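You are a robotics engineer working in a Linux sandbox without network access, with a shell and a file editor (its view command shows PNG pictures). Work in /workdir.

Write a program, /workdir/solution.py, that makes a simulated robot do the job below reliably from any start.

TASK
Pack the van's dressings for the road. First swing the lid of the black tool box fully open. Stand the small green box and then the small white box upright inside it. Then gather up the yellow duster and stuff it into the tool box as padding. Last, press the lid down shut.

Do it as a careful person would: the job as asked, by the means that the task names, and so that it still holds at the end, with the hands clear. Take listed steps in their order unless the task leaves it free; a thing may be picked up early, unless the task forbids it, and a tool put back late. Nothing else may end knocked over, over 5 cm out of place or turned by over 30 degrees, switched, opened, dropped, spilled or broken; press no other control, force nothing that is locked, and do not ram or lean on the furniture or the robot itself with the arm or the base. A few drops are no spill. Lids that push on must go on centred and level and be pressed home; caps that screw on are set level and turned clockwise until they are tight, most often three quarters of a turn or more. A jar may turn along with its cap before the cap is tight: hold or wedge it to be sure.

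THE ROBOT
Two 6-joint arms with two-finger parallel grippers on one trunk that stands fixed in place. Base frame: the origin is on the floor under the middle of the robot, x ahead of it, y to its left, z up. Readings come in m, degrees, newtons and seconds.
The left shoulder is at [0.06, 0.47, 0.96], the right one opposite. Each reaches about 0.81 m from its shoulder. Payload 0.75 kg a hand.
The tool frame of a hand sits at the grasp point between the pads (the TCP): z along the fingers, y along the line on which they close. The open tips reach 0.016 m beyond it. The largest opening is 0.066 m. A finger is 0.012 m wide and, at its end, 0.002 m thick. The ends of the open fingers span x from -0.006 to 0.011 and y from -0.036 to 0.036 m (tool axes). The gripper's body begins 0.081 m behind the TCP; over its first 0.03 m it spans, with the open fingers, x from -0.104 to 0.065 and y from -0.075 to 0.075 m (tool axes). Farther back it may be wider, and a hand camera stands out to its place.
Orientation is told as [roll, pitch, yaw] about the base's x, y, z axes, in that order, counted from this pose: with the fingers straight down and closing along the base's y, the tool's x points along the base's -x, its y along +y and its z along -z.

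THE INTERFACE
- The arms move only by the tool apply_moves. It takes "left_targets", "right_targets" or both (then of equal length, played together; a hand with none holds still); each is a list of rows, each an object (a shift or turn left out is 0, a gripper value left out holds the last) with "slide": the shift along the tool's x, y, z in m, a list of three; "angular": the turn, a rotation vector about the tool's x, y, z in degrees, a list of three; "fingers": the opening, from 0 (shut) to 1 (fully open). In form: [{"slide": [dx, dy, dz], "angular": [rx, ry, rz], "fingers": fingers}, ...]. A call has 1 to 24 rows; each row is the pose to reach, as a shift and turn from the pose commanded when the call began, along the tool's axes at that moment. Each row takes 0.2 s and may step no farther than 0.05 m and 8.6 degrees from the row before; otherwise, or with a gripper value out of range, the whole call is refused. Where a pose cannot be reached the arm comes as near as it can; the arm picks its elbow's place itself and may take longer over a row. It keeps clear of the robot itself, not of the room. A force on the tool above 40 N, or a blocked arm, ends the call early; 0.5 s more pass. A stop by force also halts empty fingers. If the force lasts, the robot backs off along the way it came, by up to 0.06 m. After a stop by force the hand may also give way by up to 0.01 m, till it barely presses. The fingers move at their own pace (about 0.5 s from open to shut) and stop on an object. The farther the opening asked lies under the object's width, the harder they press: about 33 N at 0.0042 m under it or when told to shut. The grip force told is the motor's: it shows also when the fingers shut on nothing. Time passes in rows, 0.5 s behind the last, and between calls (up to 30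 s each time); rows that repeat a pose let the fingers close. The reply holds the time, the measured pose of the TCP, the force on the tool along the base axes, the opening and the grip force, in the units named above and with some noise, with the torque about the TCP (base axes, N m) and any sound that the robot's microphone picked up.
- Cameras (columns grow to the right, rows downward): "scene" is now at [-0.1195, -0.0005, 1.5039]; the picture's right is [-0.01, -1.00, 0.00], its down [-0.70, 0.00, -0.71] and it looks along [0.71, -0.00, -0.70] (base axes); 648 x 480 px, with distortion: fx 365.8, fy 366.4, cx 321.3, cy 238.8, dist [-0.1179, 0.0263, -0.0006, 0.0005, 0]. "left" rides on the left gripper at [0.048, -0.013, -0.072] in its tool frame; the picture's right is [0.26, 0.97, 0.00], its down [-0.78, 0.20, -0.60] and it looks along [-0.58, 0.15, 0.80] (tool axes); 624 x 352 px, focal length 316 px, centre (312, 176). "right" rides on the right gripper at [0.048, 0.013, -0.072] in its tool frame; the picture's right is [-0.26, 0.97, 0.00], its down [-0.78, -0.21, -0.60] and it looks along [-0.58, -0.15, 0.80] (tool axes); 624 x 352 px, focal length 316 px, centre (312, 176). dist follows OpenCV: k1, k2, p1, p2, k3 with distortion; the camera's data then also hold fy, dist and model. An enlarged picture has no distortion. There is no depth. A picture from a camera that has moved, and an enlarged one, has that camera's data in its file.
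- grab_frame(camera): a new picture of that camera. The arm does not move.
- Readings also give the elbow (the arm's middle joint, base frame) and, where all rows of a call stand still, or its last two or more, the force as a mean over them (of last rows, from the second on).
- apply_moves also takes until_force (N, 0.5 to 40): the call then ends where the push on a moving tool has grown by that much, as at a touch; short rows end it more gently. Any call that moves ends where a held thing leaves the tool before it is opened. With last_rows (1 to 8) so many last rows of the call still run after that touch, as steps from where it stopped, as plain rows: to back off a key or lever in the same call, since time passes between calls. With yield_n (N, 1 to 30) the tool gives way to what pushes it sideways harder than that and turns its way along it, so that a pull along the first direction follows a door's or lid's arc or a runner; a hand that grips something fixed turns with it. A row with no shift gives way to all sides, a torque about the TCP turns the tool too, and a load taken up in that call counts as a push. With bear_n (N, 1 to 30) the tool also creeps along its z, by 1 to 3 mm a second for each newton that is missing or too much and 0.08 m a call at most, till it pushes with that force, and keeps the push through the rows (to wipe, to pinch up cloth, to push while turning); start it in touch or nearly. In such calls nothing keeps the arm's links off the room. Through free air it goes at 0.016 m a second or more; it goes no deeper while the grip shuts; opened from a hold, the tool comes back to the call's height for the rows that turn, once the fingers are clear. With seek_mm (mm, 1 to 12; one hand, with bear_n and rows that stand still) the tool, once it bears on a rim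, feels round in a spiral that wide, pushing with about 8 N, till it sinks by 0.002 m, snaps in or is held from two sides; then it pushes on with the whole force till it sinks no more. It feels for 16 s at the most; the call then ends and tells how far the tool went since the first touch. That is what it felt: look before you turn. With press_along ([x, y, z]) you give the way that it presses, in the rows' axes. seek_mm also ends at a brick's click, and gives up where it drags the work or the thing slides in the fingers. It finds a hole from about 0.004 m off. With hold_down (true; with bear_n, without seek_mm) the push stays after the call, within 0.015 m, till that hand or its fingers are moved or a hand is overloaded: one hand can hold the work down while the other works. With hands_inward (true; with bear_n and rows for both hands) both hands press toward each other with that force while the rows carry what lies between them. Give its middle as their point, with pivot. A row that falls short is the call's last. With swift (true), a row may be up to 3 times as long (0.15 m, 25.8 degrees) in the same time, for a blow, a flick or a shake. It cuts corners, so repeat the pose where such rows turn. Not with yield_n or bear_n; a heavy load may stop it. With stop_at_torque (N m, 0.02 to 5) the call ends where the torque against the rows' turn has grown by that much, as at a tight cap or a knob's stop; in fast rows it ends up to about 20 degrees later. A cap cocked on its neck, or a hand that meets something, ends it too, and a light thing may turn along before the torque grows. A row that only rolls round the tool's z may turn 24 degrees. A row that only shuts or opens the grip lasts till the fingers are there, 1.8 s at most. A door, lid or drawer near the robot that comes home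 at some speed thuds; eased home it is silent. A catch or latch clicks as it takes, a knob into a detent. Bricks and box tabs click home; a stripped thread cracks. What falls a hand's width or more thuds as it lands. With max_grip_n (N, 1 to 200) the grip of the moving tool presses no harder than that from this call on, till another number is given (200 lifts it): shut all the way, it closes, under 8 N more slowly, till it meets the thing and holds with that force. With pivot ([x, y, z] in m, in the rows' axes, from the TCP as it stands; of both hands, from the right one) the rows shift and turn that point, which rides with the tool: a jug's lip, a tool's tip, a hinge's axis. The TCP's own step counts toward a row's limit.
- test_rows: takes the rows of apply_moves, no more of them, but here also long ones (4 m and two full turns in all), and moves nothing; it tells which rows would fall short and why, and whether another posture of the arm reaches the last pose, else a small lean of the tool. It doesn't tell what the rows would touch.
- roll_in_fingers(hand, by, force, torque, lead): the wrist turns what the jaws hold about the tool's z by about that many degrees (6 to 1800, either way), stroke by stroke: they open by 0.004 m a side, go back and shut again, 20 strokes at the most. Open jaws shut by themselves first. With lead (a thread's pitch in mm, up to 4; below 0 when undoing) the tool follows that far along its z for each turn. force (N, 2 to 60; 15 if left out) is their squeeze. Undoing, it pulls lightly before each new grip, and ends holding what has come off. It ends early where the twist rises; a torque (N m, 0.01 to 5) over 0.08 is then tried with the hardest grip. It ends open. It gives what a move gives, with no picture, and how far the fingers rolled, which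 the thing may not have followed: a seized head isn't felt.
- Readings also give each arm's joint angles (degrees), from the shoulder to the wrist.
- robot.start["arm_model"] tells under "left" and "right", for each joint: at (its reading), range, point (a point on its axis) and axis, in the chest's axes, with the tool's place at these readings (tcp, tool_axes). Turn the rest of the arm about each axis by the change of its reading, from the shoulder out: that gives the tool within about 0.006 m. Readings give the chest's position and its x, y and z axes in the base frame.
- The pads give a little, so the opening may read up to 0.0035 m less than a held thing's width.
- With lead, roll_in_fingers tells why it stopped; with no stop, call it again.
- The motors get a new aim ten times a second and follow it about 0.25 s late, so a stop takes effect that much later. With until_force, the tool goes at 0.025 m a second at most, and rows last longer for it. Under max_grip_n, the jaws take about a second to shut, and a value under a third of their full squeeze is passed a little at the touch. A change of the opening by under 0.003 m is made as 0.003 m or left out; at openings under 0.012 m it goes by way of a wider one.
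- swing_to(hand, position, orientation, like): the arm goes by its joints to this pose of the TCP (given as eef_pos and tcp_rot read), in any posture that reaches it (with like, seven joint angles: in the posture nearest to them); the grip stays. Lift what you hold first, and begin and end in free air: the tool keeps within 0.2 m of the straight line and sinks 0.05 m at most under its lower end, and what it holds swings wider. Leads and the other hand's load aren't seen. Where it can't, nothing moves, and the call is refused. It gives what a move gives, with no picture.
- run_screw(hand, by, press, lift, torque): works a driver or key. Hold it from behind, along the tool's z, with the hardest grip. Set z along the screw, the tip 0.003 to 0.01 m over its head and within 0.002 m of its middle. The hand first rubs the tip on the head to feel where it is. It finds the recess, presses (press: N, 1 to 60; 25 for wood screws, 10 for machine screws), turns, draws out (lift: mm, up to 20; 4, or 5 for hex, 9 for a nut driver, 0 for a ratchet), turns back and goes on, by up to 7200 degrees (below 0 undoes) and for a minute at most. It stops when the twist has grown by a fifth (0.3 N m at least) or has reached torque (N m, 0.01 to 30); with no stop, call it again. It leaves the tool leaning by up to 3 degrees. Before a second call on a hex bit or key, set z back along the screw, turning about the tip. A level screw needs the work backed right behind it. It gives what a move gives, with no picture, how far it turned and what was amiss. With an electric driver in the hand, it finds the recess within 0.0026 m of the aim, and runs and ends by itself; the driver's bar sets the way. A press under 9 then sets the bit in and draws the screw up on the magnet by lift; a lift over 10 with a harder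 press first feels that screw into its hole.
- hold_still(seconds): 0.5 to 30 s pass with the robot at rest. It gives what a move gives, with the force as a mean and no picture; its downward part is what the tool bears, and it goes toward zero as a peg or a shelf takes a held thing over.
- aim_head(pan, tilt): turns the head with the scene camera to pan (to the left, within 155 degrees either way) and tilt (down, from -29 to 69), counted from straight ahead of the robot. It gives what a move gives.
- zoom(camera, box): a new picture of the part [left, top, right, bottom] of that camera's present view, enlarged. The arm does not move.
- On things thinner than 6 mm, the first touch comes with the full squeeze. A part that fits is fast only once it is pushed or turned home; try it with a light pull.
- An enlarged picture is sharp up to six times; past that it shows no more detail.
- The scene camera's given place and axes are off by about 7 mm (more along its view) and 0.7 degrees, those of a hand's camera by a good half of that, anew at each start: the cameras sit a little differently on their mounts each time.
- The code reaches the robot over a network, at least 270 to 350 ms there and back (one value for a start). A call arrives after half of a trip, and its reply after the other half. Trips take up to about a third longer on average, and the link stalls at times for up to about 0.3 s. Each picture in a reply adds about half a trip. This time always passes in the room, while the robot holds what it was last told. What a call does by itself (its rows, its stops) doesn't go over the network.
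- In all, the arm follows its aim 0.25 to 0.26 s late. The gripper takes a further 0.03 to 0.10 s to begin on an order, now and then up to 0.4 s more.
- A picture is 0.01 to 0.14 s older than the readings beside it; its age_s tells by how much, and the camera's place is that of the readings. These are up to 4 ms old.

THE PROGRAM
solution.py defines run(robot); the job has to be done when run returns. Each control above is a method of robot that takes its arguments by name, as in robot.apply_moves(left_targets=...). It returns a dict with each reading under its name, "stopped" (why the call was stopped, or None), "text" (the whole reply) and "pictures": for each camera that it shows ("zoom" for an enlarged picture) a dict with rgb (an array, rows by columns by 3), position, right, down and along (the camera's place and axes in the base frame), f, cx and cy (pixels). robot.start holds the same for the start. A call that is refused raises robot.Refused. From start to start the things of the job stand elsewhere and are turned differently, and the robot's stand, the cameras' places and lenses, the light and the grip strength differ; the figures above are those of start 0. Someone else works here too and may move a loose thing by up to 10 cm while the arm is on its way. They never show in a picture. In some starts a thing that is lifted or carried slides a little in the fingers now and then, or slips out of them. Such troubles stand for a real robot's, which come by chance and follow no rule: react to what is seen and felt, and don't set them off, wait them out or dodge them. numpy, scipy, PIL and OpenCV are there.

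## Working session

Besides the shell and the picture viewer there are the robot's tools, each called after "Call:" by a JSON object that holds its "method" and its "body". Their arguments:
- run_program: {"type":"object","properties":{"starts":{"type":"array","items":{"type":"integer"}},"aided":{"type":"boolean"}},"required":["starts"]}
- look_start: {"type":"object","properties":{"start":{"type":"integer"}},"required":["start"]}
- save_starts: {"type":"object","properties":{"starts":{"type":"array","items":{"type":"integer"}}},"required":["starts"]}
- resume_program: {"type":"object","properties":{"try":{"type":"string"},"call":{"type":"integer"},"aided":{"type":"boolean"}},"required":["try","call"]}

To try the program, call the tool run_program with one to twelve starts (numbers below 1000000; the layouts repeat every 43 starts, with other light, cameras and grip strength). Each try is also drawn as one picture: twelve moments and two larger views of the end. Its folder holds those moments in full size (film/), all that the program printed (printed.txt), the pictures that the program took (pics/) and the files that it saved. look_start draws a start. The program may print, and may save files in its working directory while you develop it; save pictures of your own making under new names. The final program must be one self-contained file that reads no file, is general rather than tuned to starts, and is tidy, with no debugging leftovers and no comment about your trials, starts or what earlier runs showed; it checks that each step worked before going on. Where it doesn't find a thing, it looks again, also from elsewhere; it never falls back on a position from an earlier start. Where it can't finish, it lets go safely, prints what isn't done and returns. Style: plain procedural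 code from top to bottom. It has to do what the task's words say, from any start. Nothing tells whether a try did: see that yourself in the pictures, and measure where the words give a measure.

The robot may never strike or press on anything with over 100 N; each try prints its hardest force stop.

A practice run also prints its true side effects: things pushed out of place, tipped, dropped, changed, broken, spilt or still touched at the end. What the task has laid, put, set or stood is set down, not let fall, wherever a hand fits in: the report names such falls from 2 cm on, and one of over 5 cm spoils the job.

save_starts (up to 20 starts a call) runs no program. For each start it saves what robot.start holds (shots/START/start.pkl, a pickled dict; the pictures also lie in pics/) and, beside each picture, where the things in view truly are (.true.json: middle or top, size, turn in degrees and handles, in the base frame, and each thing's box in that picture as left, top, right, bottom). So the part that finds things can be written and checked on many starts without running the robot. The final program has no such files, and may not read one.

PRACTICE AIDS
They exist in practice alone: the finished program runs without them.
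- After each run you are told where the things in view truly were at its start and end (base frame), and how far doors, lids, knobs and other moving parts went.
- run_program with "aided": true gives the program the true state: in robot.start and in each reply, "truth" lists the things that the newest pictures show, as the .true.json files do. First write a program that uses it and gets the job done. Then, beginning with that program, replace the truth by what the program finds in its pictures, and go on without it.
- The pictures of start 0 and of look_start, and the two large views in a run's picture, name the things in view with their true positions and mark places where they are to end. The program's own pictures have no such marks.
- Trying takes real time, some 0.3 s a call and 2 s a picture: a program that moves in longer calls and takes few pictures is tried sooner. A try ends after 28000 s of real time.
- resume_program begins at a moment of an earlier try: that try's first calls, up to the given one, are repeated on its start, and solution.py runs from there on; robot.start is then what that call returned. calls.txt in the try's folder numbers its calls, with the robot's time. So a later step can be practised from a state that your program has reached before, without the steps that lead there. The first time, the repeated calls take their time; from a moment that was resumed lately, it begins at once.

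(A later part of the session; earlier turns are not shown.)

View /workdir/dev/a.jpg

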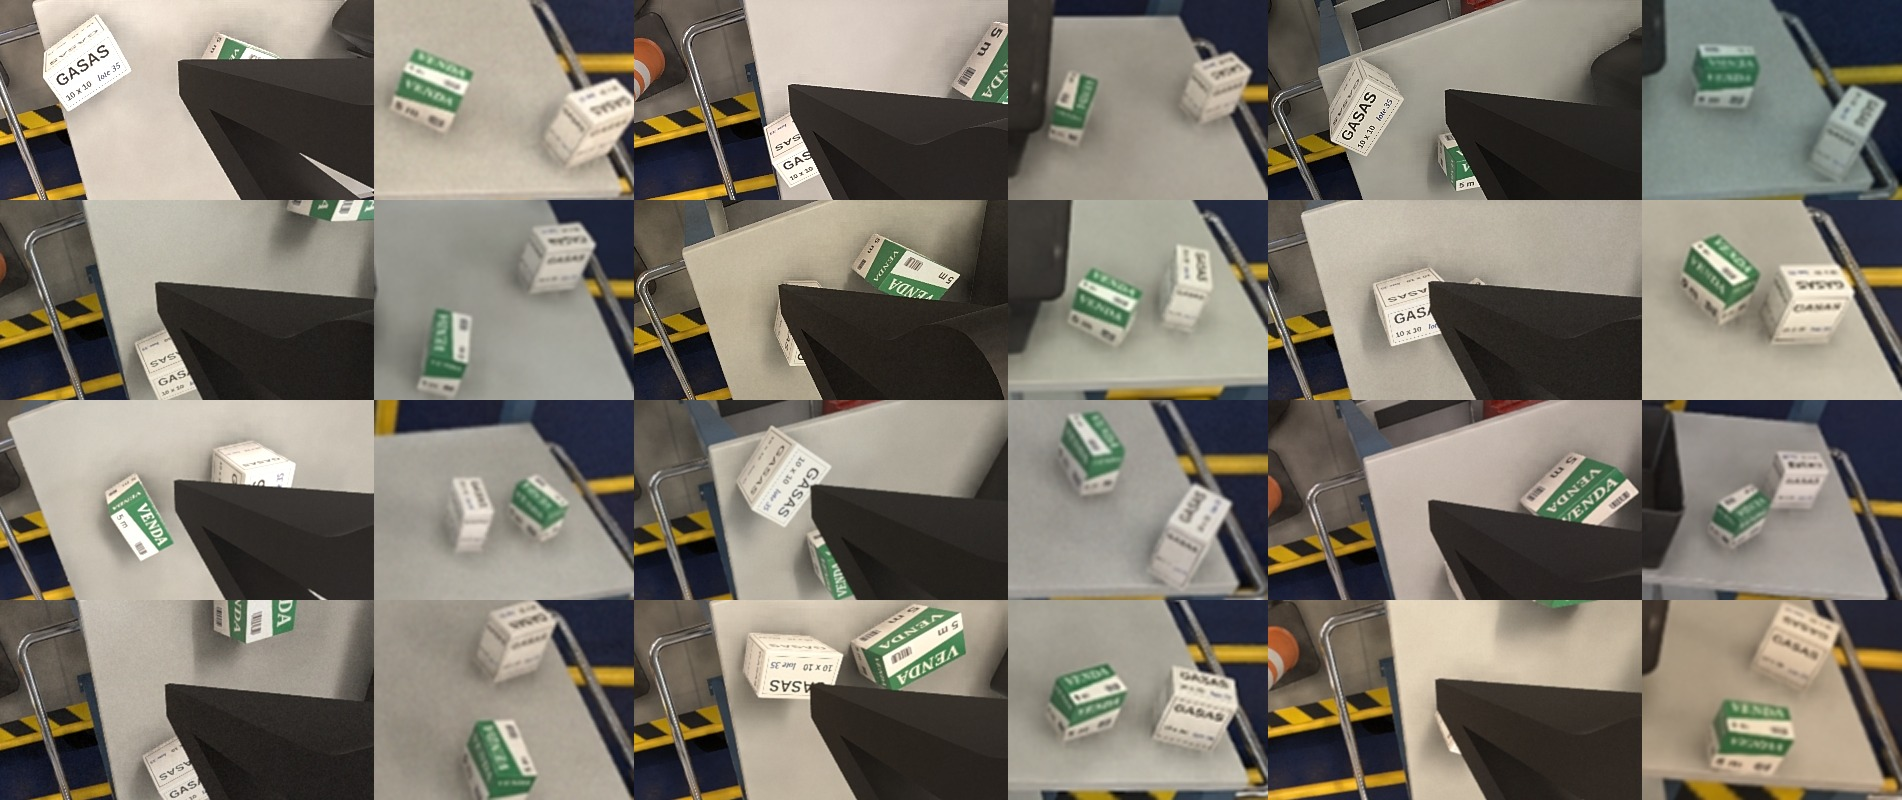

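```bash
mkdir -p /workdir/src; cd /workdir/src; cat > a_head.py <<'E'
"""Pack the van's dressings: open the tool box, stand two cartons in it, add the duster, shut it.

Lengths are in metres and angles in radians. A pose is a pair (position, axes) in the base frame.
The tool box's own frame has x along its length and y towards its hinge. A point of the lid is
given as (along the hinge, out from the hinge, up from the lid's rim).
"""
import itertools

import cv2
import numpy as np
from scipy import ndimage
from scipy.spatial.transform import Rotation

rad = np.radians
UP = np.array([0.0, 0.0, 1.0])
FINGERS_DOWN = np.diag([-1.0, 1.0, -1.0])

TABLE_Z = 0.88
TABLE_DEPTH = 0.365
BOX_HALF = np.array([0.197, 0.1])
BOX_HEIGHT = 0.123
BOX_FLOOR = 0.004
HINGE = np.array([0.0, 0.106, 0.124])
LID_REACH = 0.207
LID_DEPTH = 0.05
LID_OPEN = rad(105)
CARTONS = {"green": np.array([0.066, 0.04, 0.065]), "white": np.array([0.066, 0.04, 0.08])}

SHOULDER = {"left": np.array([0.06, 0.47, 0.96]), "right": np.array([0.06, -0.47, 0.96])}
UPPER_ARM = np.array([0.06, 0.0, 0.3])
FOREARM = 0.3
HAND = 0.2
WIDEST = 0.066
JOINT_LOW = rad([-110, -60, 24, -150, 14, -166])
JOINT_HIGH = rad([110, 62, 152, 150, 118, 166])


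class Failed(Exception):
    """A step that cannot be finished."""
E
cat > b_geom.py <<'E'


# ---------------------------------------------------------------- geometry

def turn(axis, angle):
    """Rotation matrices about x (0), y (1) or z (2), for one angle or an array of them."""
    angle = np.asarray(angle, float)
    i, j = (axis + 1) % 3, (axis + 2) % 3
    m = np.zeros(angle.shape + (3, 3))
    m[..., axis, axis] = 1
    m[..., i, i] = m[..., j, j] = np.cos(angle)
    m[..., j, i] = np.sin(angle)
    m[..., i, j] = -np.sin(angle)
    return m


def apply(axes, vectors):
    return (axes @ np.asarray(vectors, float)[..., None])[..., 0]


def grid(*values):
    """All combinations of the values, one flat array for each argument."""
    return [v.ravel() for v in np.meshgrid(*values, indexing="ij")]


def tool_axes(heading, tilt, roll=0.0):
    """Fingers tilted from straight down towards a heading, then rolled about their own line."""
    return turn(2, heading) @ turn(1, -np.asarray(tilt)) @ FINGERS_DOWN @ turn(2, roll)


def box_pose(box):
    return np.array([box[0], box[1], TABLE_Z]), turn(2, box[2])


def box_point(box, points):
    origin, axes = box_pose(box)
    return origin + apply(axes, points)


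def in_box_frame(box, points):
    origin, axes = box_pose(box)
    return (points - origin) @ axes


def lid_pose(box, angle):
    """The hinge's middle and the lid's axes; the second axis runs from the hinge to the front."""
    return box_point(box, HINGE), turn(2, box[2]) @ turn(0, -np.asarray(angle)) @ turn(2, np.pi)


def lid_point(box, angle, points):
    origin, axes = lid_pose(box, angle)
    return origin + apply(axes, points)


# ---------------------------------------------------------------- the arms

def link_poses(side, q):
    """Poses of upper arm, forearm, lower forearm, wrist and tool for rows of joint angles."""
    upper = turn(2, q[..., 0]) @ turn(1, q[..., 1])
    fore = upper @ turn(1, q[..., 2] - np.pi / 2)
    lower = fore @ turn(0, q[..., 3])
    wrist = lower @ turn(1, q[..., 4])
    tool = wrist @ turn(0, q[..., 5]) @ turn(1, np.pi / 2)
    elbow = SHOULDER[side] + upper @ UPPER_ARM
    centre = elbow + FOREARM * fore[..., 0]
    shoulder = np.broadcast_to(SHOULDER[side], elbow.shape)
    return [(shoulder, upper), (elbow, fore), (centre, lower), (centre, wrist),
            (centre + HAND * tool[..., 2], tool)]


def tool_pose(side, q):
    return link_poses(side, np.asarray(q))[-1]


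def joints_for(side, position, axes):
    """Elbow-up joint angles for tool poses; out of reach, the elbow comes out beyond its limit."""
    arm = position - HAND * axes[..., 2] - SHOULDER[side]
    out, up = np.hypot(arm[..., 0], arm[..., 1]), arm[..., 2]
    length = np.linalg.norm(UPPER_ARM)
    span = np.minimum(np.hypot(out, up), length + FOREARM)
    rise = np.arctan2(up, out) + np.arccos(
        np.clip((length ** 2 + span ** 2 - FOREARM ** 2) / (2 * length * span), -1, 1))
    slope = np.arctan2(up - length * np.sin(rise), out - length * np.cos(rise))
    waist = np.arctan2(arm[..., 1], arm[..., 0])
    shoulder = np.arctan2(UPPER_ARM[2], UPPER_ARM[0]) - rise
    m = np.swapaxes(turn(2, waist) @ turn(1, -slope), -1, -2) @ axes @ turn(1, -np.pi / 2)
    return np.stack([waist, shoulder, np.pi / 2 - shoulder - slope,
                     np.arctan2(m[..., 1, 0], -m[..., 2, 0]), np.arccos(np.clip(m[..., 0, 0], -1, 1)),
                     np.arctan2(m[..., 0, 1], m[..., 0, 2])], -1)


def within_limits(q):
    bracket_on_forearm = (np.abs(q[..., 5]) > rad(105)) & (q[..., 4] > rad(100))
    return np.all((q > JOINT_LOW) & (q < JOINT_HIGH), -1) & ~bracket_on_forearm


def finger_balls(opening):
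    """Balls (x, y, z, radius) in the tool frame that cover both fingers."""
    slices = [(0.002, 0.001, 0.012, 0.004), (0.005, 0.003, 0.002, 0.005), (0.008, 0.006, -0.011, 0.007),
              (0.011, 0.011, -0.026, 0.009), (0.015, 0.019, -0.046, 0.012), (0.012, 0.02, -0.067, 0.012)]
    return np.array([(0.001 + a * x, b * (opening / 2 + y), z, r)
                     for x, y, z, r in slices for a in (-1, 1) for b in (-1, 1)])


LINK_BALLS = [
    np.array([(0, 0, z, 0.026) for z in (0.14, 0.18, 0.22)]
             + [(x, y, 0.29, 0.034) for x in (0.0, 0.045) for y in (-0.022, 0.022)]),
    np.array([(x, y, 0, 0.029) for x in (0.02, 0.055) for y in (-0.022, 0.022)]
             + [(x, 0, 0, 0.024) for x in (0.09, 0.115, 0.14, 0.165, 0.19)]),
    np.array([(x, y, 0, 0.026) for x in (-0.078, -0.052, -0.026, 0.0) for y in (-0.016, 0.016)]),
    np.array([(x, y, 0, 0.024) for x in (0.025, 0.05) for y in (-0.014, 0.014)]),
    np.array([(x * (0.021 - 0.18 * abs(y)), y, -0.092, 0.013)
              for x in (-1, 1) for y in (-0.064, -0.043, -0.021, 0.0, 0.021, 0.043, 0.064)]
             + [(0.054, -0.014, -0.08, 0.014), (0.054, 0.014, -0.08, 0.014), (-0.012, 0, -0.12, 0.028),
                (-0.058, 0, -0.132, 0.016), (-0.092, 0, -0.122, 0.03)])]


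def arm_balls(side, q, opening, load=None):
    """Centres and radii of the balls that cover the arm, then the fingers, then any load."""
    poses = link_poses(side, q)
    parts = list(zip(poses, LINK_BALLS))
    if opening is not None:
        parts.append((poses[-1], finger_balls(opening)))
    if load is not None:
        parts.append((poses[-1], load))
    centres = [p[..., None, :] + balls[:, :3] @ np.swapaxes(axes, -1, -2) for (p, axes), balls in parts]
    return np.concatenate(centres, -2), np.concatenate([balls[:, 3] for _, balls in parts])


# ---------------------------------------------------------------- obstacles

def block(pose, low, high):
    """A cuboid as (centre, axes, half size), from two opposite corners in a frame."""
    low, high = np.array(low, float), np.array(high, float)
    return pose[0] + pose[1] @ (low + high) / 2, pose[1], np.abs(high - low) / 2


def room_blocks(world):
    """The pegboard with what hangs on it, and the robot's own trunk."""
    base = (np.zeros(3), np.eye(3))
    back = world["back"]
    return [block(base, (back - 0.022, -2, TABLE_Z + 0.21), (2, 2, 3)),
            block(base, (back - 0.04, -2, TABLE_Z + 0.4), (2, 2, 3)),
            block(base, (back + 0.01, -2, 0), (2, 2, 3)),
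            block(base, (-1, -0.15, 0), (-0.03, 0.15, 3))]


def tub_blocks(box):
    pose = box_pose(box)
    x, y = BOX_HALF
    return ([block(pose, (s * (x - 0.008), -y, 0), (s * x, y, BOX_HEIGHT)) for s in (-1, 1)]
            + [block(pose, (-x, s * (y - 0.008), 0), (x, s * (y + 0.003), BOX_HEIGHT)) for s in (-1, 1)])


def lid_blocks(box, angle):
    """The lid's shell, its two latch plates and its carrying handle."""
    pose = lid_pose(box, angle)
    x = BOX_HALF[0]
    return ([block(pose, (-x, 0.003, 0), (x, LID_REACH, LID_DEPTH)),
             block(pose, (-0.07, 0.095, LID_DEPTH), (0.07, 0.117, LID_DEPTH + 0.033))]
            + [block(pose, (s * 0.09, LID_REACH, -0.013), (s * 0.135, LID_REACH + 0.005, 0.025)) for s in (-1, 1)])


def carton_block(carton):
    return carton["centre"], carton["axes"], carton["size"] / 2


def obstacles(world, without=()):
    blocks = room_blocks(world) + tub_blocks(world["box"])
    if "lid" not in without:
        blocks += lid_blocks(world["box"], world["lid"])
    return blocks + [carton_block(c) for name, c in world["cartons"].items() if name not in without]


def distance_to(blocks, centres, radii):
    """The least gap between any ball and any block, for each row of balls."""
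    centres = centres.astype(np.float32)
    gaps = np.full(centres.shape[:-1], 9, np.float32)
    for middle, axes, half in blocks:
        d = np.abs((centres - np.float32(middle)) @ np.float32(axes)) - np.float32(half)
        deepest = np.maximum(np.maximum(d[..., 0], d[..., 1]), d[..., 2])
        np.maximum(d, 0, out=d)
        np.minimum(gaps, np.sqrt(np.einsum("...i,...i", d, d)) + np.minimum(deepest, 0), out=gaps)
    return (gaps - radii).min(-1)


def clearance(side, q, blocks, opening, load=None, floor=TABLE_Z):
    """Free room round the arm for rows of joint angles; -1 where the joints are out of range."""
    q = np.atleast_2d(q)
    room = np.full(len(q), -1.0)
    good = np.flatnonzero(within_limits(q))
    for i in range(0, len(good), 500):
        rows = good[i:i + 500]
        centres, radii = arm_balls(side, q[rows], opening, load)
        hand = slice(len(LINK_BALLS[0]) + len(LINK_BALLS[1]), None)
        own_base = np.linalg.norm(centres[:, hand] - SHOULDER[side], axis=-1) - radii[hand] - 0.1
        room[rows] = np.min([distance_to(blocks, centres, radii), own_base.min(-1),
                             (centres[..., 2] - radii).min(-1) - floor], 0)
    return room
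E
cd ../dev; cat > lay.py <<'E'
import json,pickle,numpy as np
def truth_world(things,S,world=None):
    T={}
    for t in things:
        if t['name']=='tool box' and 'centre' not in t: continue
        T[t['name']]=t
    w=world if world is not None else {'cartons':{}}
    if 'tool box' in T: b=T['tool box']; w['box']=np.array([b['centre'][0],b['centre'][1],np.radians(b['yaw'])])
    if 'tool box lid' in T: w['lid']=np.radians(T['tool box lid']['now'])
    if 'van duster' in T and 'back' not in w: w['back']=T['van duster']['centre'][0]+0.182; w['duster']=np.array(T['van duster']['centre'])
    for n,k in (('green','bandage box'),('white','gauze box')):
        if k in T: w['cartons'][n]={'centre':np.array(T[k]['centre']),'axes':S.turn(2,np.radians(T[k]['yaw'])),'size':S.CARTONS[n]}
    return w
def things_of(i):
    return [t for c in ['left','right','scene'] for t in json.load(open(f'/workdir/shots/{i}/pics/000_{c}.true.json'))['things']]
def load_src(*names):
    import types,glob
    S=types.ModuleType('S')
    for f in sorted(glob.glob('/workdir/src/?_*.py')):
        if not names or f.split('/')[-1][0] in names: exec(compile(open(f).read(),f,'exec'),S.__dict__)
    return S
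E
cat > f1.py <<'E'
from lay import *
import time
S=load_src('a','b'); globals().update({k:v for k,v in S.__dict__.items() if k[0]!='_'})
q=np.random.uniform(JOINT_LOW,JOINT_HIGH,(1000,6)); q[:,1]=np.abs(q[:,1])*.5;q[:,2]=np.clip(q[:,2],1,2); p,R=tool_pose('right',q); print(np.abs(joints_for('right',p,R)-q).max(), tool_pose('right',rad([0,-19.3,90.8,0,108.8,0])))
tilts=rad([0,10,20,30,40,50,60])
for i in range(43):
    w=truth_world(things_of(i),S); w['lid']=LID_OPEN; t0=time.time()
    line=f"{i:2d} yaw {np.degrees(w['box'][2]):5.0f}"
    for name in ('green','white'):
        c=w['cartons'][name]; H=c['size'][2]
        res=[]
        for tl in tilts:
            best=[]
            for roll in (0,np.pi):
                yaw=np.arctan2(c['axes'][1,0],c['axes'][0,0])
                hd,=grid([yaw,yaw+np.pi]); R=tool_axes(hd,tl+0*hd,roll+0*hd); p=c['centre']+[0,0,H/2-.014]
                bl=obstacles(w,(name,'green'))
                pk=np.min([clearance('right',joints_for('right',p+dz*UP+0*R[:,0],R),bl,.062) for dz in (0,.04)],0).max()
                X,Y,hd=grid(np.arange(-.15,.151,.02),np.arange(-.06,.061,.015),rad(np.arange(-180,180,15)))
                ex=np.abs(np.cos(hd))*.033+np.abs(np.sin(hd))*.02; ey=np.abs(np.sin(hd))*.033+np.abs(np.cos(hd))*.02
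                m=np.minimum(.187-ex-np.abs(X),.091-ey-np.abs(Y))
                R=tool_axes(hd+w['box'][2],tl+0*hd,roll+0*hd); p=box_point(w['box'],np.c_[X,Y,0*X+.004+H-.014])
                bl=obstacles(w,('green','white'))
                for dz in (0,.05,.1):
                    k=m>0.0; m[k]=np.minimum(m[k],clearance('right',joints_for('right',p[k]+dz*UP,R[k]),bl,.056))
                best.append((min(pk,m.max()),pk,m.max()))
            res.append(max(best))
        line+=' | '+' '.join('%3d'%max(-9,r[0]*1000) for r in res)+' pk%3d pl%3d'%(max(r[1] for r in res)*1000,max(r[2] for r in res)*1000)
    print(line,flush=True)
print(time.time()-t0)
E
python3 f1.py
```

```text
2.6645352591003757e-15 (array([ 0.30092364, -0.47      ,  1.15816529]), array([[-0.99998629,  0.        , -0.00523596],
       [ 0.        ,  1.        ,  0.        ],
       [ 0.00523596,  0.        , -0.99998629]]))
 0 yaw    50 |  30  27  25  23  19  15  14 pk 34 pl 30 |  39  32  28  23  20  15  15 pk 51 pl 39
 1 yaw   104 |  -9  -7  -9  -9  -9  -9  -9 pk -7 pl 10 |   0   0   3  10  11  11   5 pk 49 pl 11
 2 yaw    96 |  -9  -9  -9  -9  -9  -9  -9 pk -9 pl 16 |   0   4  17  17  17  14  11 pk 51 pl 17
 3 yaw    90 |  -9   0  -2   0   0  15  10 pk 17 pl 18 |  13  23  21  22  12  15  -9 pk 52 pl 23
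 4 yaw    55 |  19  27  23  23   3  -6  -9 pk 34 pl 27 |  13  27  28  23  20  15  -9 pk 51 pl 28
 5 yaw    88 |   3  10  14   3  11  14  -9 pk 23 pl 16 |   2  17  21  22  17  15  15 pk 51 pl 22
 6 yaw  -177 |  -9  -9  -9  -9  -9  -9  -9 pk-33 pl 12 |   0   4  14  10  12  12   7 pk 51 pl 14
 7 yaw   -90 |  -7  -2   2   4  -2  -3  -9 pk  4 pl 30 |  39  32  28  23  20  15  14 pk 51 pl 39
 8 yaw    78 |   0   0   1   1   0   0  -9 pk 34 pl  1 |   0   0   3  10  17  15  10 pk 51 pl 17
 9 yaw    89 |   4  17  20  16  18  15  14 pk 36 pl 20 |   4  25  27  22  18  15  14 pk 51 pl 27
10 yaw    78 |   1   3   5   6   9  12  14 pk 14 pl 23 |  13  26  28  23  18  15  15 pk 51 pl 28
11 yaw   -93 |  -8  -6  -5  -9  -8  -8  -4 pk -4 pl 27 |  21  27  28  23  20  15  15 pk 50 pl 28
12 yaw   -90 |  19  27  23  23  19  15  14 pk 36 pl 27 |  14  26  28  23  20  15  14 pk 51 pl 28
13 yaw   107 |   0   0   1   3  10   2   0 pk 35 pl 10 |   0   0   3  10  11  12   0 pk 51 pl 12
14 yaw    92 |  11  16  18  16  18  15  12 pk 35 pl 18 |  13  25  27  22  18  15  14 pk 51 pl 27
15 yaw   111 |   0   0   0   1   0   0  -9 pk 26 pl  1 |   0   0   0   5   4   8   0 pk 51 pl  8
16 yaw   -89 |   0  11  16  23  19  15  11 pk 26 pl 23 |   0   4  21  23  20  15  14 pk 51 pl 23
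17 yaw    92 |   0  12  13   9   3  -6  -9 pk 29 pl 16 |   4  13  21  22  17  15  11 pk 51 pl 22
18 yaw   -91 |  19  27  23  23  19  15  -9 pk 36 pl 27 |  14  24  28  23  20  -9  -9 pk 50 pl 28
19 yaw   -90 |  25  27  23   4   0  -6  -9 pk 34 pl 30 |  35  32  28  23  17  15  -9 pk 52 pl 35
20 yaw   -83 |   0   9  13  23  19  15  11 pk 36 pl 23 |   0   3  17  23  20  15  14 pk 51 pl 23
21 yaw    88 |   0  11  16  16  16  14   9 pk 36 pl 16 |   0   4  21  18  17  15  14 pk 51 pl 21
22 yaw   179 |   0   2   1   1  -2  -9  -9 pk 30 pl  9 |   0   2   3  10  12  12   6 pk 51 pl 12
23 yaw   -90 |  -2   0   0   0   0   2   4 pk  5 pl 15 |   0   0   0   7   8  15  11 pk 51 pl 15
24 yaw    77 |   3   6   8   8   6   6   8 pk  9 pl 27 |  13  26  28  23  18  15  15 pk 51 pl 28
25 yaw   148 |   0   0   0   0  -9  -9  -9 pk 34 pl  0 |   0   0   0   0   0   0   0 pk 33 pl  0
26 yaw     0 |   6  20  23  23  19  15  14 pk 36 pl 23 |  12  27  28  23  20  15  14 pk 51 pl 28
27 yaw    75 |   0  11  13  19  18  -9   8 pk 34 pl 19 |   0   4  21  19  18  15  14 pk 51 pl 21
28 yaw   -90 |  -9  -6  -4  -6  -6  -4  -1 pk -1 pl 23 |  13  25  28  23  20  15  14 pk 51 pl 28
29 yaw   -90 |   0  12  16   9   0  -8  -9 pk 34 pl 23 |   3  13  21  23  20  15  15 pk 51 pl 23
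30 yaw   -94 |  23  23  23  23  19  15  14 pk 36 pl 30 |  35  32  28  23  20  15  15 pk 51 pl 35
31 yaw   127 |  -5  -4  -2   0   0  -9  -9 pk  1 pl  0 |   0   0   0   0   0   0  -9 pk 52 pl  0
32 yaw   -95 |  11  12  11  13  -9  -9  -9 pk 15 pl 27 |  14  27  28  23  20  15  15 pk 51 pl 28
33 yaw    -9 |   0   0   0   0   1   1  -7 pk 34 pl 10 |   0   0   0   3   3  11   8 pk 52 pl 11
34 yaw    86 |   0   3   4   4   4   6   6 pk  9 pl 16 |   0   3  17  17  17  15  15 pk 51 pl 17
35 yaw   172 |   0   0   0   0   0   1   0 pk 10 pl  1 |  -9  -9  -9   0   4  -9  -9 pk 32 pl  8
36 yaw  -179 |   0   3   5   3  10   2   0 pk 14 pl 11 |  -3  -9   1  10  12  11   0 pk 45 pl 14
37 yaw  -103 |  19  27  23  23  19  13  -9 pk 34 pl 27 |  17  27  28  23  20  15  14 pk 51 pl 28
38 yaw   -96 |   0  16  16  23  19  15  10 pk 35 pl 23 |   2  17  21  23  20  15  14 pk 51 pl 23
39 yaw    81 |   3  16  21   9  14  -9  -9 pk 34 pl 21 |   4  23  23  22  18  15  -9 pk 51 pl 23
40 yaw    92 |   0   0   0   1  12  12   0 pk 33 pl 12 |   0   0   0  10   4   0   6 pk 52 pl 10
41 yaw  -179 |   0   7  13   3  -6  -3  -9 pk 23 pl 13 |   0   6  20  14  17  15  -9 pk 51 pl 20
42 yaw   -90 |  14  20  23  23  18  15  14 pk 28 pl 23 |  12  25  28  23  20  15  14 pk 51 pl 28
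0.6129472255706787
```

```bash
cd /workdir/dev; cat > t5.py <<'E'
from lay import *
from base0 import rot_of
S=load_src('a','b'); globals().update({k:v for k,v in S.__dict__.items() if k[0]!='_'})
np.set_printoptions(precision=1,suppress=True,linewidth=200)
for run,idx in (('008_start19',[1,2,5,9,12,16,18,20,36,37,38]),('009_start30',[1,2,6,12,13,16,17,25]),('007_start16',[3,5,7,9,47,48,49])):
    L=pickle.load(open(f'../runs/{run}/log.pkl','rb'))
    prev=None
    for i,d in enumerate(L):
        qc=joints_for('right',*d['cmd']['right'])
        if i+1 in idx:
            j=np.array(d['right_joint angles'])[[0,1,3,4,5,6]]
            print(i+1,j,'err',j-np.degrees(qc),'moved',np.degrees(qc-prev) if prev is not None else '')
        prev=qc
E
python3 t5.py
```

```text
1 [ 58.7   1.2  88.4 -42.7  45.2  51.9] err [ 0.2  0.3  0.3  0.3  0.7 -0. ] moved 
2 [ 56.6   2.9  85.8 -40.5  44.5  48.9] err [0.2 0.3 0.4 0.2 0.7 0.1] moved [-2.1  1.7 -2.6  2.3 -0.7 -3.2]
5 [ 52.6   6.7  80.8 -36.2  42.9  43.3] err [0.2 0.3 0.3 0.2 0.6 0.2] moved [-1.3  1.3 -1.6  1.4 -0.5 -1.8]
9 [ 48.   12.1  75.4 -31.6  40.4  37.4] err [0.2 0.3 0.5 0.  0.6 0.2] moved [-1.1  1.4 -1.3  1.  -0.7 -1.3]
12 [ 45.1  16.3  72.2 -29.   38.1  34.3] err [0.1 0.4 0.4 0.1 0.6 0.1] moved [-0.9  1.4 -0.9  0.7 -0.8 -0.9]
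16 [ 47.9   6.3  83.2 -32.6  39.1  38.3] err [-0.1  2.7 -0.7 -0.3 -0.1  0.3] moved [  4.5 -15.   13.5  -4.3   3.6   5.2]
18 [ 55.1  10.3  71.  -46.3  68.4  60.5] err [-0.   0.   1.  -0.1 -0.2  0.2] moved [  7.2   6.7 -13.8 -13.9  29.3  22.3]
20 [ 50.   16.2  69.2 -45.4  62.2  59.9] err [ 0.1  0.4  0.4 -0.2  0.3  0.2] moved [-5.3  5.6 -1.3  1.  -6.7 -0.7]
36 [ 73.1   1.4 105.1 -83.4  70.7 102.7] err [ 0.   0.6  0.5  0.  -0.3  0. ] moved [ 0.  -0.7 -3.7  1.5  0.5 -4.6]
37 [ 83.7  -0.3 105.3 -80.6  81.4 101.9] err [-0.5  2.  -0.3 -0.1 -0.5 -0.2] moved [11.2 -3.1  1.1  2.9 11.  -0.5]
38 [ 83.9  -0.4 105.3 -80.5  81.5 101.9] err [-0.3  1.9 -0.3  0.  -0.4 -0.2] moved [0. 0. 0. 0. 0. 0.]
1 [ 56.4  -4.1  96.4 -43.1  41.5  52. ] err [ 0.4 -0.2  1.  -0.3  0.5  0.3] moved 
2 [ 55.   -3.   94.6 -41.5  41.1  49.7] err [ 0.5 -0.   1.1 -0.6  0.4  0.6] moved [-1.5  1.  -1.9  1.9 -0.3 -2.6]
6 [ 50.7   0.4  88.9 -35.8  40.2  42.3] err [ 0.5 -0.   0.8 -0.4  0.6  0.4] moved [-1.1  0.9 -1.3  1.3 -0.3 -1.7]
12 [ 44.9   6.4  81.8 -28.7  38.2  33.4] err [ 0.5  0.   0.9 -0.6  0.5  0.5] moved [-0.9  1.  -1.1  1.1 -0.4 -1.3]
13 [ 44.9   6.4  81.8 -28.7  38.1  33.4] err [ 0.5  0.   0.9 -0.6  0.4  0.5] moved [0. 0. 0. 0. 0. 0.]
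16 [ 82.5 -19.4 113.  -56.2  61.1  74.1] err [ 0.1  1.5 -0.1  0.4  0.2 -0.3] moved [ 38.  -27.3  32.2 -28.4  23.3  41.4]
17 [56.9 17.8 83.1 -2.6 69.7 12.3] err [ 0.   0.6 -1.4 -0.4  1.2 -0.2] moved [-25.5  38.1 -28.6  54.4   7.6 -61.9]
25 [69.6  8.6 76.4 -4.5 87.9 24.3] err [ 0.5  1.5  0.7 -0.4 -0.2  0.4] moved [ -1.6  -0.9 -21.9   0.7  22.6  -3.5]
3 [ 11.4 -18.9  90.5   0.  108.8  11.3] err [-0.4 -0.3  0.7 -0.   0.  -0.5] moved [11.8  0.9 -0.8  0.  -0.1 11.8]
5 [ 11.9 -18.7  90.4  -0.3 108.8 -33.2] err [ 0.1 -0.1  0.6 -0.3  0.   0. ] moved [  0.   0.   0.  -0.   0. -45.]
7 [ 11.8 -18.7  90.4  -0.1 108.7  56.5] err [ 0.  -0.1  0.6 -0.1 -0.1 -0.3] moved [ 0.  0.  0.  0.  0. 90.]
9 [ 12.  -18.7  90.4  -0.2 108.7 146.6] err [ 0.2 -0.1  0.6 -0.2 -0.1 -0.2] moved [ 0.  0.  0. -0. -0. 90.]
47 [ 10.7 -12.  127.1   0.2  66.8  11.2] err [-0.2  1.6  0.9  0.2 -0.5  0.3] moved [0. 0. 0. 0. 0. 0.]
48 [ 10.8 -12.  127.1   0.   66.9  11.1] err [-0.1  1.6  0.9 -0.  -0.4  0.2] moved [0. 0. 0. 0. 0. 0.]
49 [ 11.1 -13.8 126.3   0.   67.4  11.1] err [ 0.2 -0.2  0.1 -0.   0.1  0.2] moved [0. 0. 0. 0. 0. 0.]
```

```bash
cd /workdir/src; cat > c_path.py <<'E'


# ---------------------------------------------------------------- paths

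LEVER = np.array([0.5, 0.5, 0.35, 0.15, 0.2, 0.15])


def stride(a, b):
    """About how far the hand travels between two sets of joint angles."""
    return np.linalg.norm((a - b) * LEVER, axis=-1)


def between(a, b, step):
    return np.linspace(a, b, int(np.ceil(stride(a, b) / step)) + 1)[1:]


def grow_trees(start, goal, free, rng, tries):
    """Join two postures by growing a random tree from each; None if they do not meet."""
    trees = [[[start]], [[goal]]]
    for i in range(tries):
        target = start + rng.uniform() * (goal - start) + rng.normal(size=6) * rad([18, 22, 22, 35, 28, 35])
        target = np.clip(target, JOINT_LOW + 0.02, JOINT_HIGH - 0.02)
        ends = {}
        for k in (i % 2, 1 - i % 2):
            branch = trees[k][np.argmin(stride(np.array([b[-1] for b in trees[k]]), target))]
            steps = between(branch[-1], target, 0.012)
            passed = int(np.cumprod(free(steps)).sum())
            if passed == 0:
                break
            trees[k] += [branch + [steps[n]] for n in range(passed - 1, -1, -6)]
            ends[k] = branch + [steps[passed - 1]]
            target = steps[passed - 1]
            if len(ends) == 2 and passed == len(steps):
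                return ends[0] + ends[1][-2::-1]
    return None


def shorten(path, free, rng):
    for _ in range(40):
        dense = np.vstack([path[:1]] + [between(a, b, 0.02) for a, b in zip(path, path[1:])])
        i, j = np.sort(rng.choice(len(dense), 2, replace=False))
        if free(between(dense[i], dense[j], 0.012)).all():
            path = list(dense[:i + 1]) + list(dense[j:])
    return path


def plan_path(start, goal, room, least=0.005):
    """Postures from start to goal with as wide a berth as can be found, or None."""
    rng = np.random.default_rng(0)
    at_start, at_goal = room(np.array([start, goal])) - 0.003
    for margin in (0.04, 0.028, 0.019, 0.012, 0.005):
        if margin < least:
            break

        def free(q):
            need = np.minimum(at_start + 0.15 * stride(q, start), at_goal + 0.15 * stride(q, goal))
            return room(q) >= np.minimum(need, margin)

        if stride(start, goal) < 0.005 or free(between(start, goal, 0.012)).all():
            return [start, goal]
        path = grow_trees(start, goal, free, rng, 250)
        if path is not None:
            return shorten(path, free, rng)
    return None


def straight(side, a, b, step=0.008):
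    """Postures that carry the tool along a straight line from pose a to pose b."""
    spin = Rotation.from_matrix(a[1].T @ b[1]).as_rotvec()
    count = int(np.ceil(max(np.linalg.norm(b[0] - a[0]) / step, np.linalg.norm(spin) / rad(3), 1)))
    t = np.linspace(0, 1, count + 1)[:, None]
    return joints_for(side, a[0] + t * (b[0] - a[0]), a[1] @ Rotation.from_rotvec(t * spin).as_matrix())
E
cat > d_move.py <<'E'


# ---------------------------------------------------------------- moving

def call(job, control, **arguments):
    reply = getattr(job["robot"], control)(**arguments)
    if "t" in reply:
        job["reply"] = reply
    return reply


def reading_signs(side):
    return np.array([1, 1, 1, 1, 1, 1] if side == "right" else [-1, 1, 1, -1, 1, -1])


def joints_now(job, side):
    return rad(np.delete(job["reply"][side + "_joint angles"], 2)) * reading_signs(side)


def pose_now(job, side):
    return tool_pose(side, joints_now(job, side))


def grip_width(job, side):
    return job["reply"][side + "_grip_width"]


def lead(side, q, slack):
    """How far a command has to run ahead of each joint, against friction and the arm's weight."""
    reach = np.linalg.norm((tool_pose(side, q)[0] - SHOULDER[side])[:2])
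    return rad(slack * [0.2, 0.4 + reach, 0.55, 0.1, 0.3, 0.1] - [0, 2.5 * reach, 0, 0, 0, 0])


def take_over(job, side):
    """Command the posture that the arm is in, so that later rows count from a known pose."""
    arm = job[side]
    q = joints_now(job, side)
    arm.update(q=q, slack=np.zeros(6), trim=np.zeros(6), sent=q + lead(side, q, np.zeros(6)))
    position, axes = tool_pose(side, arm["sent"])
    try:
        call(job, "swing_to", hand=side, position=position.tolist(),
             orientation=Rotation.from_matrix(axes @ FINGERS_DOWN).as_euler("xyz", degrees=True).tolist(),
             like=list(job["reply"][side + "_joint angles"]))
    except job["robot"].Refused:
        arm["sent"] = q


def rows_to(job, side, commands):
    origin, axes = tool_pose(side, job[side]["sent"])
    positions, turns = tool_pose(side, commands)
    spins = Rotation.from_matrix(axes.T @ turns).as_rotvec(degrees=True)
    return [{"slide": slide.tolist(), "angular": spin.tolist(), "fingers": job[side]["opening"] / WIDEST}
            for slide, spin in zip((positions - origin) @ axes, spins)]


def send(job, side, commands, **options):
    """Play joint commands as rows. False if the arm was stopped or fell short."""
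    arm = job[side]
    rows = []
    for command in commands:
        last = rows[-1] if rows else arm["sent"]
        (p0, a0), (p1, a1) = tool_pose(side, last), tool_pose(side, command)
        parts = max(np.linalg.norm(p1 - p0) / 0.045, Rotation.from_matrix(a0.T @ a1).magnitude() / rad(7.8), 1)
        rows += list(np.linspace(last, command, int(np.ceil(parts)) + 1)[1:])
    for i in range(0, len(rows), 24):
        batch = np.array(rows[i:i + 24])
        reply = call(job, "apply_moves", **{side + "_targets": rows_to(job, side, batch)}, **options)
        arm["sent"] = batch[-1]
        if reply["stopped"] or "out of reach" in reply["text"]:
            take_over(job, side)
            return False
    return True


def follow(job, side, path, pace=0.03, **options):
    """Move through the postures, about `pace` for each row."""
    arm = job[side]
    path = np.vstack([arm["q"], path])
    along = np.concatenate([[0], np.cumsum(stride(path[1:], path[:-1]))])
    marks = np.linspace(0, along[-1], int(along[-1] / pace) + 2)[1:]
    commands = []
    for q in np.stack([np.interp(marks, along, joint) for joint in path.T], -1):
        arm["slack"] = np.clip(arm["slack"] + (q - arm["q"]) / rad(0.4), -1, 1)
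        arm["trim"] = arm["trim"] * np.exp(-stride(q, arm["q"]) / 0.2)
        arm["q"] = q
        commands.append(q + lead(side, q, arm["slack"]) + arm["trim"])
    return send(job, side, commands + commands[-1:], **options)


def settle(job, side, within=0.003):
    """Take out what is left between the wanted and the measured posture."""
    arm = job[side]
    for _ in range(3):
        if np.linalg.norm(pose_now(job, side)[0] - tool_pose(side, arm["q"])[0]) < within:
            break
        miss = arm["q"] - joints_now(job, side)
        way = np.sign(miss) * (np.abs(miss) * LEVER > 0.0012)
        arm["trim"] = arm["trim"] + np.clip(miss, -0.02, 0.02) * (way * arm["slack"] > 0.9)
        arm["slack"] = np.where(way != 0, way, arm["slack"])
        if not send(job, side, [arm["q"] + lead(side, arm["q"], arm["slack"]) + arm["trim"]] * 2):
            return False
    return True


def slide_to(job, side, pose, pace=0.015, **options):
    """Carry the tool straight to a pose, or as far along that line as the joints go."""
    path = straight(side, tool_pose(side, job[side]["q"]), pose)
    usable = np.all((path > JOINT_LOW - rad(6)) & (path < JOINT_HIGH + rad(4)), -1)
    usable[1:] &= stride(path[1:], path[:-1]) < 0.1
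    count = int(np.cumprod(usable).sum())
    return count > 1 and follow(job, side, path[1:count], pace, **options) and count == len(path)


def set_fingers(job, side, opening, **options):
    job[side]["opening"] = opening
    return send(job, side, [job[side]["sent"]] * 2, **options)


def travel(job, side, goal, blocks=None, load=None, floor=TABLE_Z, pace=0.035):
    """Go to a posture by a way that clears everything."""
    blocks = obstacles(job) if blocks is None else blocks
    opening = grip_width(job, side)
    path = plan_path(job[side]["q"], goal, lambda q: clearance(side, q, blocks, opening, load, floor))
    if path is None:
        raise Failed(f"the {side} arm has no clear way")
    return follow(job, side, np.array(path), pace)
E
cd ../dev; cat > dbg.py <<'E'


# ---- development only
import pickle, time
_LOG = []
_call = call
def call(job, control, **arguments):
    r = _call(job, control, **arguments)
    d = {k: v for k, v in r.items() if k != 'pictures'}
    side = arguments.get('hand') or ('left' if 'left_targets' in arguments else 'right' if 'right_targets' in arguments else None)
    d.update(tag=control, side=side, args={k: v for k, v in arguments.items() if 'targets' not in k},
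             want={s: job[s].get('q') for s in ('left', 'right')}, slack={s: job[s].get('slack') for s in ('left', 'right')},
             trim={s: job[s].get('trim') for s in ('left', 'right')}, note=list(_NOTES), cpu=time.process_time(),
             rows=len(arguments.get(f'{side}_targets', [])),
             world=pickle.loads(pickle.dumps({k: job.get(k) for k in ('box', 'lid', 'cartons', 'back')})))
    _NOTES.clear()
    _LOG.append(d)
    pickle.dump(_LOG, open('log.pkl', 'wb'))
    if 'truth' in r: job['truth'] = r['truth']
    return r
_NOTES = []
def note(*a):
    _NOTES.append(' '.join(str(np.round(x, 3)) if isinstance(x, (float, np.ndarray, np.floating)) else str(x) for x in a))
def use_truth(job):
    T = {}
    for t in job.get('truth') or job['robot'].start['truth']:
        if t['name'] == 'tool box' and 'centre' not in t: continue
        T[t['name']] = t
    if 'tool box' in T: b = T['tool box']; job['box'] = np.array([b['centre'][0], b['centre'][1], rad(b['yaw'])])
    if 'tool box lid' in T: job['lid'] = rad(T['tool box lid']['now'])
    if 'van duster' in T and 'back' not in job: job['back'] = T['van duster']['centre'][0] + 0.182
    for n, k in (('green', 'bandage box'), ('white', 'gauze box')):
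        if k in T: job['cartons'][n] = {'centre': np.array(T[k]['centre']), 'axes': turn(2, rad(T[k]['yaw'])), 'size': CARTONS[n]}
    return T
E
cat > showlog.py <<'E'
import pickle,sys,numpy as np
sys.path.insert(0,'/workdir/dev')
from lay import *
S=load_src('a','b')
L=pickle.load(open(sys.argv[1]+'/log.pkl','rb'))
a=int(sys.argv[2]) if len(sys.argv)>2 else 0; b=int(sys.argv[3]) if len(sys.argv)>3 else 10**6
np.set_printoptions(precision=1,suppress=True,linewidth=200)
known=('eef_pos','tcp_rot','wrist_force','moment','grip_width','finger_force','joint angles','elbow','joints allow','chest','head pan','mean force')
last={}
def iv(v): return '['+' '.join('%d'%round(x) for x in v)+']'
for i,d in enumerate(L):
    ch=[]
    for t in d.get('truth',[]):
        n=t['name']
        if n=='tool box lid': v='%.1f'%t['now']
        elif n in('tool box','bandage box','gauze box') and 'centre' in t: v=iv(np.array(t['centre'])*1000)+'%d/%d'%(t['yaw'],t['tilt'])
        else: continue
        if last.get(n)!=v: ch.append({'tool box lid':'lid','tool box':'box','bandage box':'G','gauze box':'W'}[n]+v)
        last[n]=v
    if not a<=i+1<=b: continue
    for n in d['note']: print('   #',n)
    s=d['side']
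    if 't' not in d or not s:
        print(i+1,d['tag'],d['args'].get('camera',''),*ch); continue
    q=np.radians(np.delete(d[s+'_joint angles'],2))*([1]*6 if s=='right' else [-1,1,1,-1,1,-1])
    e=(S.tool_pose(s,q)[0]-S.tool_pose(s,d['want'][s])[0])*1000
    extra=[l for l in d['text'].split('\n') if not l.startswith('t:') and not any(k in l for k in known)]
    print(i+1,d['tag'][:2],s[0],d['t'],iv(np.array(d[s+'_eef_pos'])*1000),'e',iv(e) if abs(e).max()<60 else '..','F',iv(d[s+'_wrist_force']),'g%.1f/%d'%(d[s+'_grip_width']*1000,d[s+'_finger_force']),*ch,*extra)
E
cat > exp1.py <<'E'
def run(robot):
    job = {'robot': robot, 'reply': robot.start, 'left': {'opening': WIDEST}, 'right': {'opening': WIDEST}, 'cartons': {}}
    T = use_truth(job)
    for s in ('left', 'right'): take_over(job, s)
    home = {s: job[s]['q'] for s in ('left', 'right')}
    call(job, 'aim_head', pan=0, tilt=68); call(job, 'grab_frame', camera='scene')
    call(job, 'aim_head', pan=0, tilt=45); call(job, 'grab_frame', camera='scene')
    s = 'right'
    R = tool_axes(rad(25), rad(60)); z = R[:, 2]
    tip = lambda a: lid_point(job['box'], rad(a), [-.14, .15, .045]) - .016 * z
    set_fingers(job, s, 0.0)
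    travel(job, s, joints_for(s, tip(45), R))
    slide_to(job, s, (tip(80), R), .008); slide_to(job, s, (tip(45), R))
    use_truth(job)
    set_fingers(job, s, WIDEST)
    c = job['cartons']['green']; yaw = np.arctan2(c['axes'][1, 0], c['axes'][0, 0]) + np.pi
    R = tool_axes(yaw, rad(10)); p = c['centre'] + [0, 0, .018]
    travel(job, s, joints_for(s, p - R @ [-.04, 0, .085], R)); settle(job, s)
    call(job, 'grab_frame', camera=s)
    slide_to(job, s, (p - R[:, 2] * .045, R)); settle(job, s)
    call(job, 'grab_frame', camera=s)
    slide_to(job, s, (p, R)); settle(job, s)
    call(job, 'grab_frame', camera=s)
    set_fingers(job, s, 0.0, max_grip_n=12)
    slide_to(job, s, (p + .06 * UP, R))
    call(job, 'grab_frame', camera=s)
    R = tool_axes(rad(90), rad(10)); p = np.array([.07, 0, .83 + .05])
    load = np.array([[0, 0, .02, .045]])
    travel(job, s, joints_for(s, p + .1 * UP, R), obstacles(job, ['green']), load); settle(job, s)
    slide_to(job, s, (p + .03 * UP, R))
    slide_to(job, s, (p - .03 * UP, R), .005, until_force=6)
    call(job, 'aim_head', pan=0, tilt=62); call(job, 'grab_frame', camera='scene')
    set_fingers(job, s, .06)
    slide_to(job, s, (p + .1 * UP, R))
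    call(job, 'grab_frame', camera=s)
    use_truth(job)
    travel(job, s, home[s])
    call(job, 'aim_head', pan=20, tilt=42); call(job, 'grab_frame', camera='scene')
    s = 'left'
    d = np.array(T['van duster']['centre'])
    R = tool_axes(rad(-90), 0.0)
    travel(job, s, joints_for(s, d + .06 * UP, R)); settle(job, s)
    call(job, 'grab_frame', camera=s)
    slide_to(job, s, (d + .024 * UP, R)); settle(job, s)
    send(job, s, [job[s]['sent']] * 8, bear_n=5)
    job[s]['opening'] = 0.0
    send(job, s, [job[s]['sent']] * 8, bear_n=5)
    take_over(job, s)
    call(job, 'grab_frame', camera=s); call(job, 'grab_frame', camera='scene')
    slide_to(job, s, (d + .1 * UP, R))
    call(job, 'grab_frame', camera='scene')
    R = tool_axes(rad(-60), rad(40))
    slide_to(job, s, (d + [-.05, 0, .25], R))
    call(job, 'grab_frame', camera='scene')
    slide_to(job, s, (d + [-.05, -.03, .37], R))
    call(job, 'grab_frame', camera='scene')
    R = tool_axes(rad(-90), rad(40))
    p = box_point(job['box'], [-.05, 0, .36])
    slide_to(job, s, (p, R))
    call(job, 'grab_frame', camera='scene')
    slide_to(job, s, (p - .14 * UP, R))
    call(job, 'grab_frame', camera='scene')
    R = tool_axes(rad(-90), rad(20))
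    slide_to(job, s, (p - .27 * UP, R))
    call(job, 'grab_frame', camera='scene')
    set_fingers(job, s, .05)
    slide_to(job, s, (p - .1 * UP, R))
    call(job, 'grab_frame', camera=s)
    travel(job, s, home[s])
    call(job, 'grab_frame', camera='scene')
    s = 'right'
    use_truth(job)
    def pinch(a):
        o, A = lid_pose(job['box'], a)
        R = tool_axes(job['box'][2] + np.pi / 2, rad(40) + (LID_OPEN - a) * .8)
        return o + A @ [-.195, .155, .012], R
    p, R = pinch(LID_OPEN)
    travel(job, s, joints_for(s, p - .05 * R[:, 2], R)); settle(job, s)
    slide_to(job, s, (p, R)); settle(job, s)
    set_fingers(job, s, 0.0, max_grip_n=6)
    for a in (95, 85, 75, 65, 55):
        slide_to(job, s, pinch(rad(a)), .008)
    set_fingers(job, s, .04)
    p, R = pinch(rad(55))
    slide_to(job, s, (p - .05 * R[:, 2], R))
    call(job, 'hold_still', seconds=1)
    use_truth(job)
    set_fingers(job, s, 0.0)
    R = tool_axes(rad(55), rad(15)); p = lid_point(job['box'], 0.04, [-.08, .17, .05]) + .016 * UP
    travel(job, s, joints_for(s, p + .04 * UP, R)); settle(job, s)
    call(job, 'grab_frame', camera='scene')
    for k in range(0, 9):
        if not slide_to(job, s, (p - .005 * k * UP, R), .005): break
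    slide_to(job, s, (p + .06 * UP, R))
    travel(job, s, home[s])
    call(job, 'grab_frame', camera='scene')
E
cat ../src/[a-d]_*.py dbg.py exp1.py > ../solution.py
```

```text
(no output)
```

Call:
{"method": "run_program", "body": {"starts": [19], "aided": true}}

```text
start 19: the program ran to its end; ended at 206 s after 89 calls; force stops 0; side effects: tool box was pushed out of place; bandage box is still touched; picture: runs/010_start19/film.png
truly, at the start (base frame, m): tool box lid middle [0.455, 0.06, 1.12], turned to 68.0 degrees (shut 0.0, open 105.0); bandage box middle [0.38, -0.278, 0.912], turned -121.0 degrees; tool box top [0.35, 0.06, 0.884], turned -90.0 degrees; gauze box middle [0.278, -0.309, 0.92], turned 27.0 degrees; van duster middle [0.423, 0.4, 0.881], its own corners [[0.234, 0.496, 0.882], [0.246, 0.294, 0.881], [0.604, 0.31, 0.881], [0.593, 0.512, 0.881]], 100% lying open; tool box middle [0.35, 0.06, 0.941], turned -90.0 degrees; torch middle [0.37, 0.6, 0.902], turned -70.0 degrees; loading list board middle [0.591, 0.45, 1.242], turned -90.0 degrees; gate key middle [0.591, -0.355, 1.25], turned -90.0 degrees; daily check board middle [0.591, 0.65, 1.242], turned -90.0 degrees; kiosk key middle [0.591, -0.28, 1.25], turned -90.0 degrees; cleaning list board middle [0.591, 0.25, 1.242], turned -90.0 degrees; ramp key middle [0.591, -0.205, 1.25], turned -90.0 degrees
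truly, at the end (base frame, m): tool box lid middle [0.459, 0.099, 1.096], turned to 105.0 degrees (shut 0.0, open 105.0); bandage box middle [0.063, 0.007, 0.865], turned -89.0 degrees; tool box top [0.291, 0.154, 0.885], turned -108.0 degrees; gauze box middle [0.278, -0.309, 0.92], turned 27.0 degrees; van duster middle [0.457, 0.405, 0.882], its own corners [[0.267, 0.497, 0.882], [0.299, 0.348, 0.88], [0.628, 0.31, 0.864], [0.623, 0.512, 0.875]], 90% lying open; tool box middle [0.292, 0.154, 0.942], turned -108.0 degrees; torch middle [0.37, 0.6, 0.902], turned -70.0 degrees; loading list board middle [0.591, 0.45, 1.242], turned -90.0 degrees; gate key middle [0.591, -0.355, 1.25], turned -90.0 degrees; daily check board middle [0.591, 0.65, 1.242], turned -90.0 degrees; kiosk key middle [0.591, -0.28, 1.25], turned -90.0 degrees; cleaning list board middle [0.591, 0.25, 1.242], turned -90.0 degrees; ramp key middle [0.591, -0.205, 1.25], turned -90.0 degrees
truly, parts that move: tool box lid turns from 0 (shut) to 105 (open) degrees: 68 at the start, 47.3 to 105 on the way, 105 at the end
```

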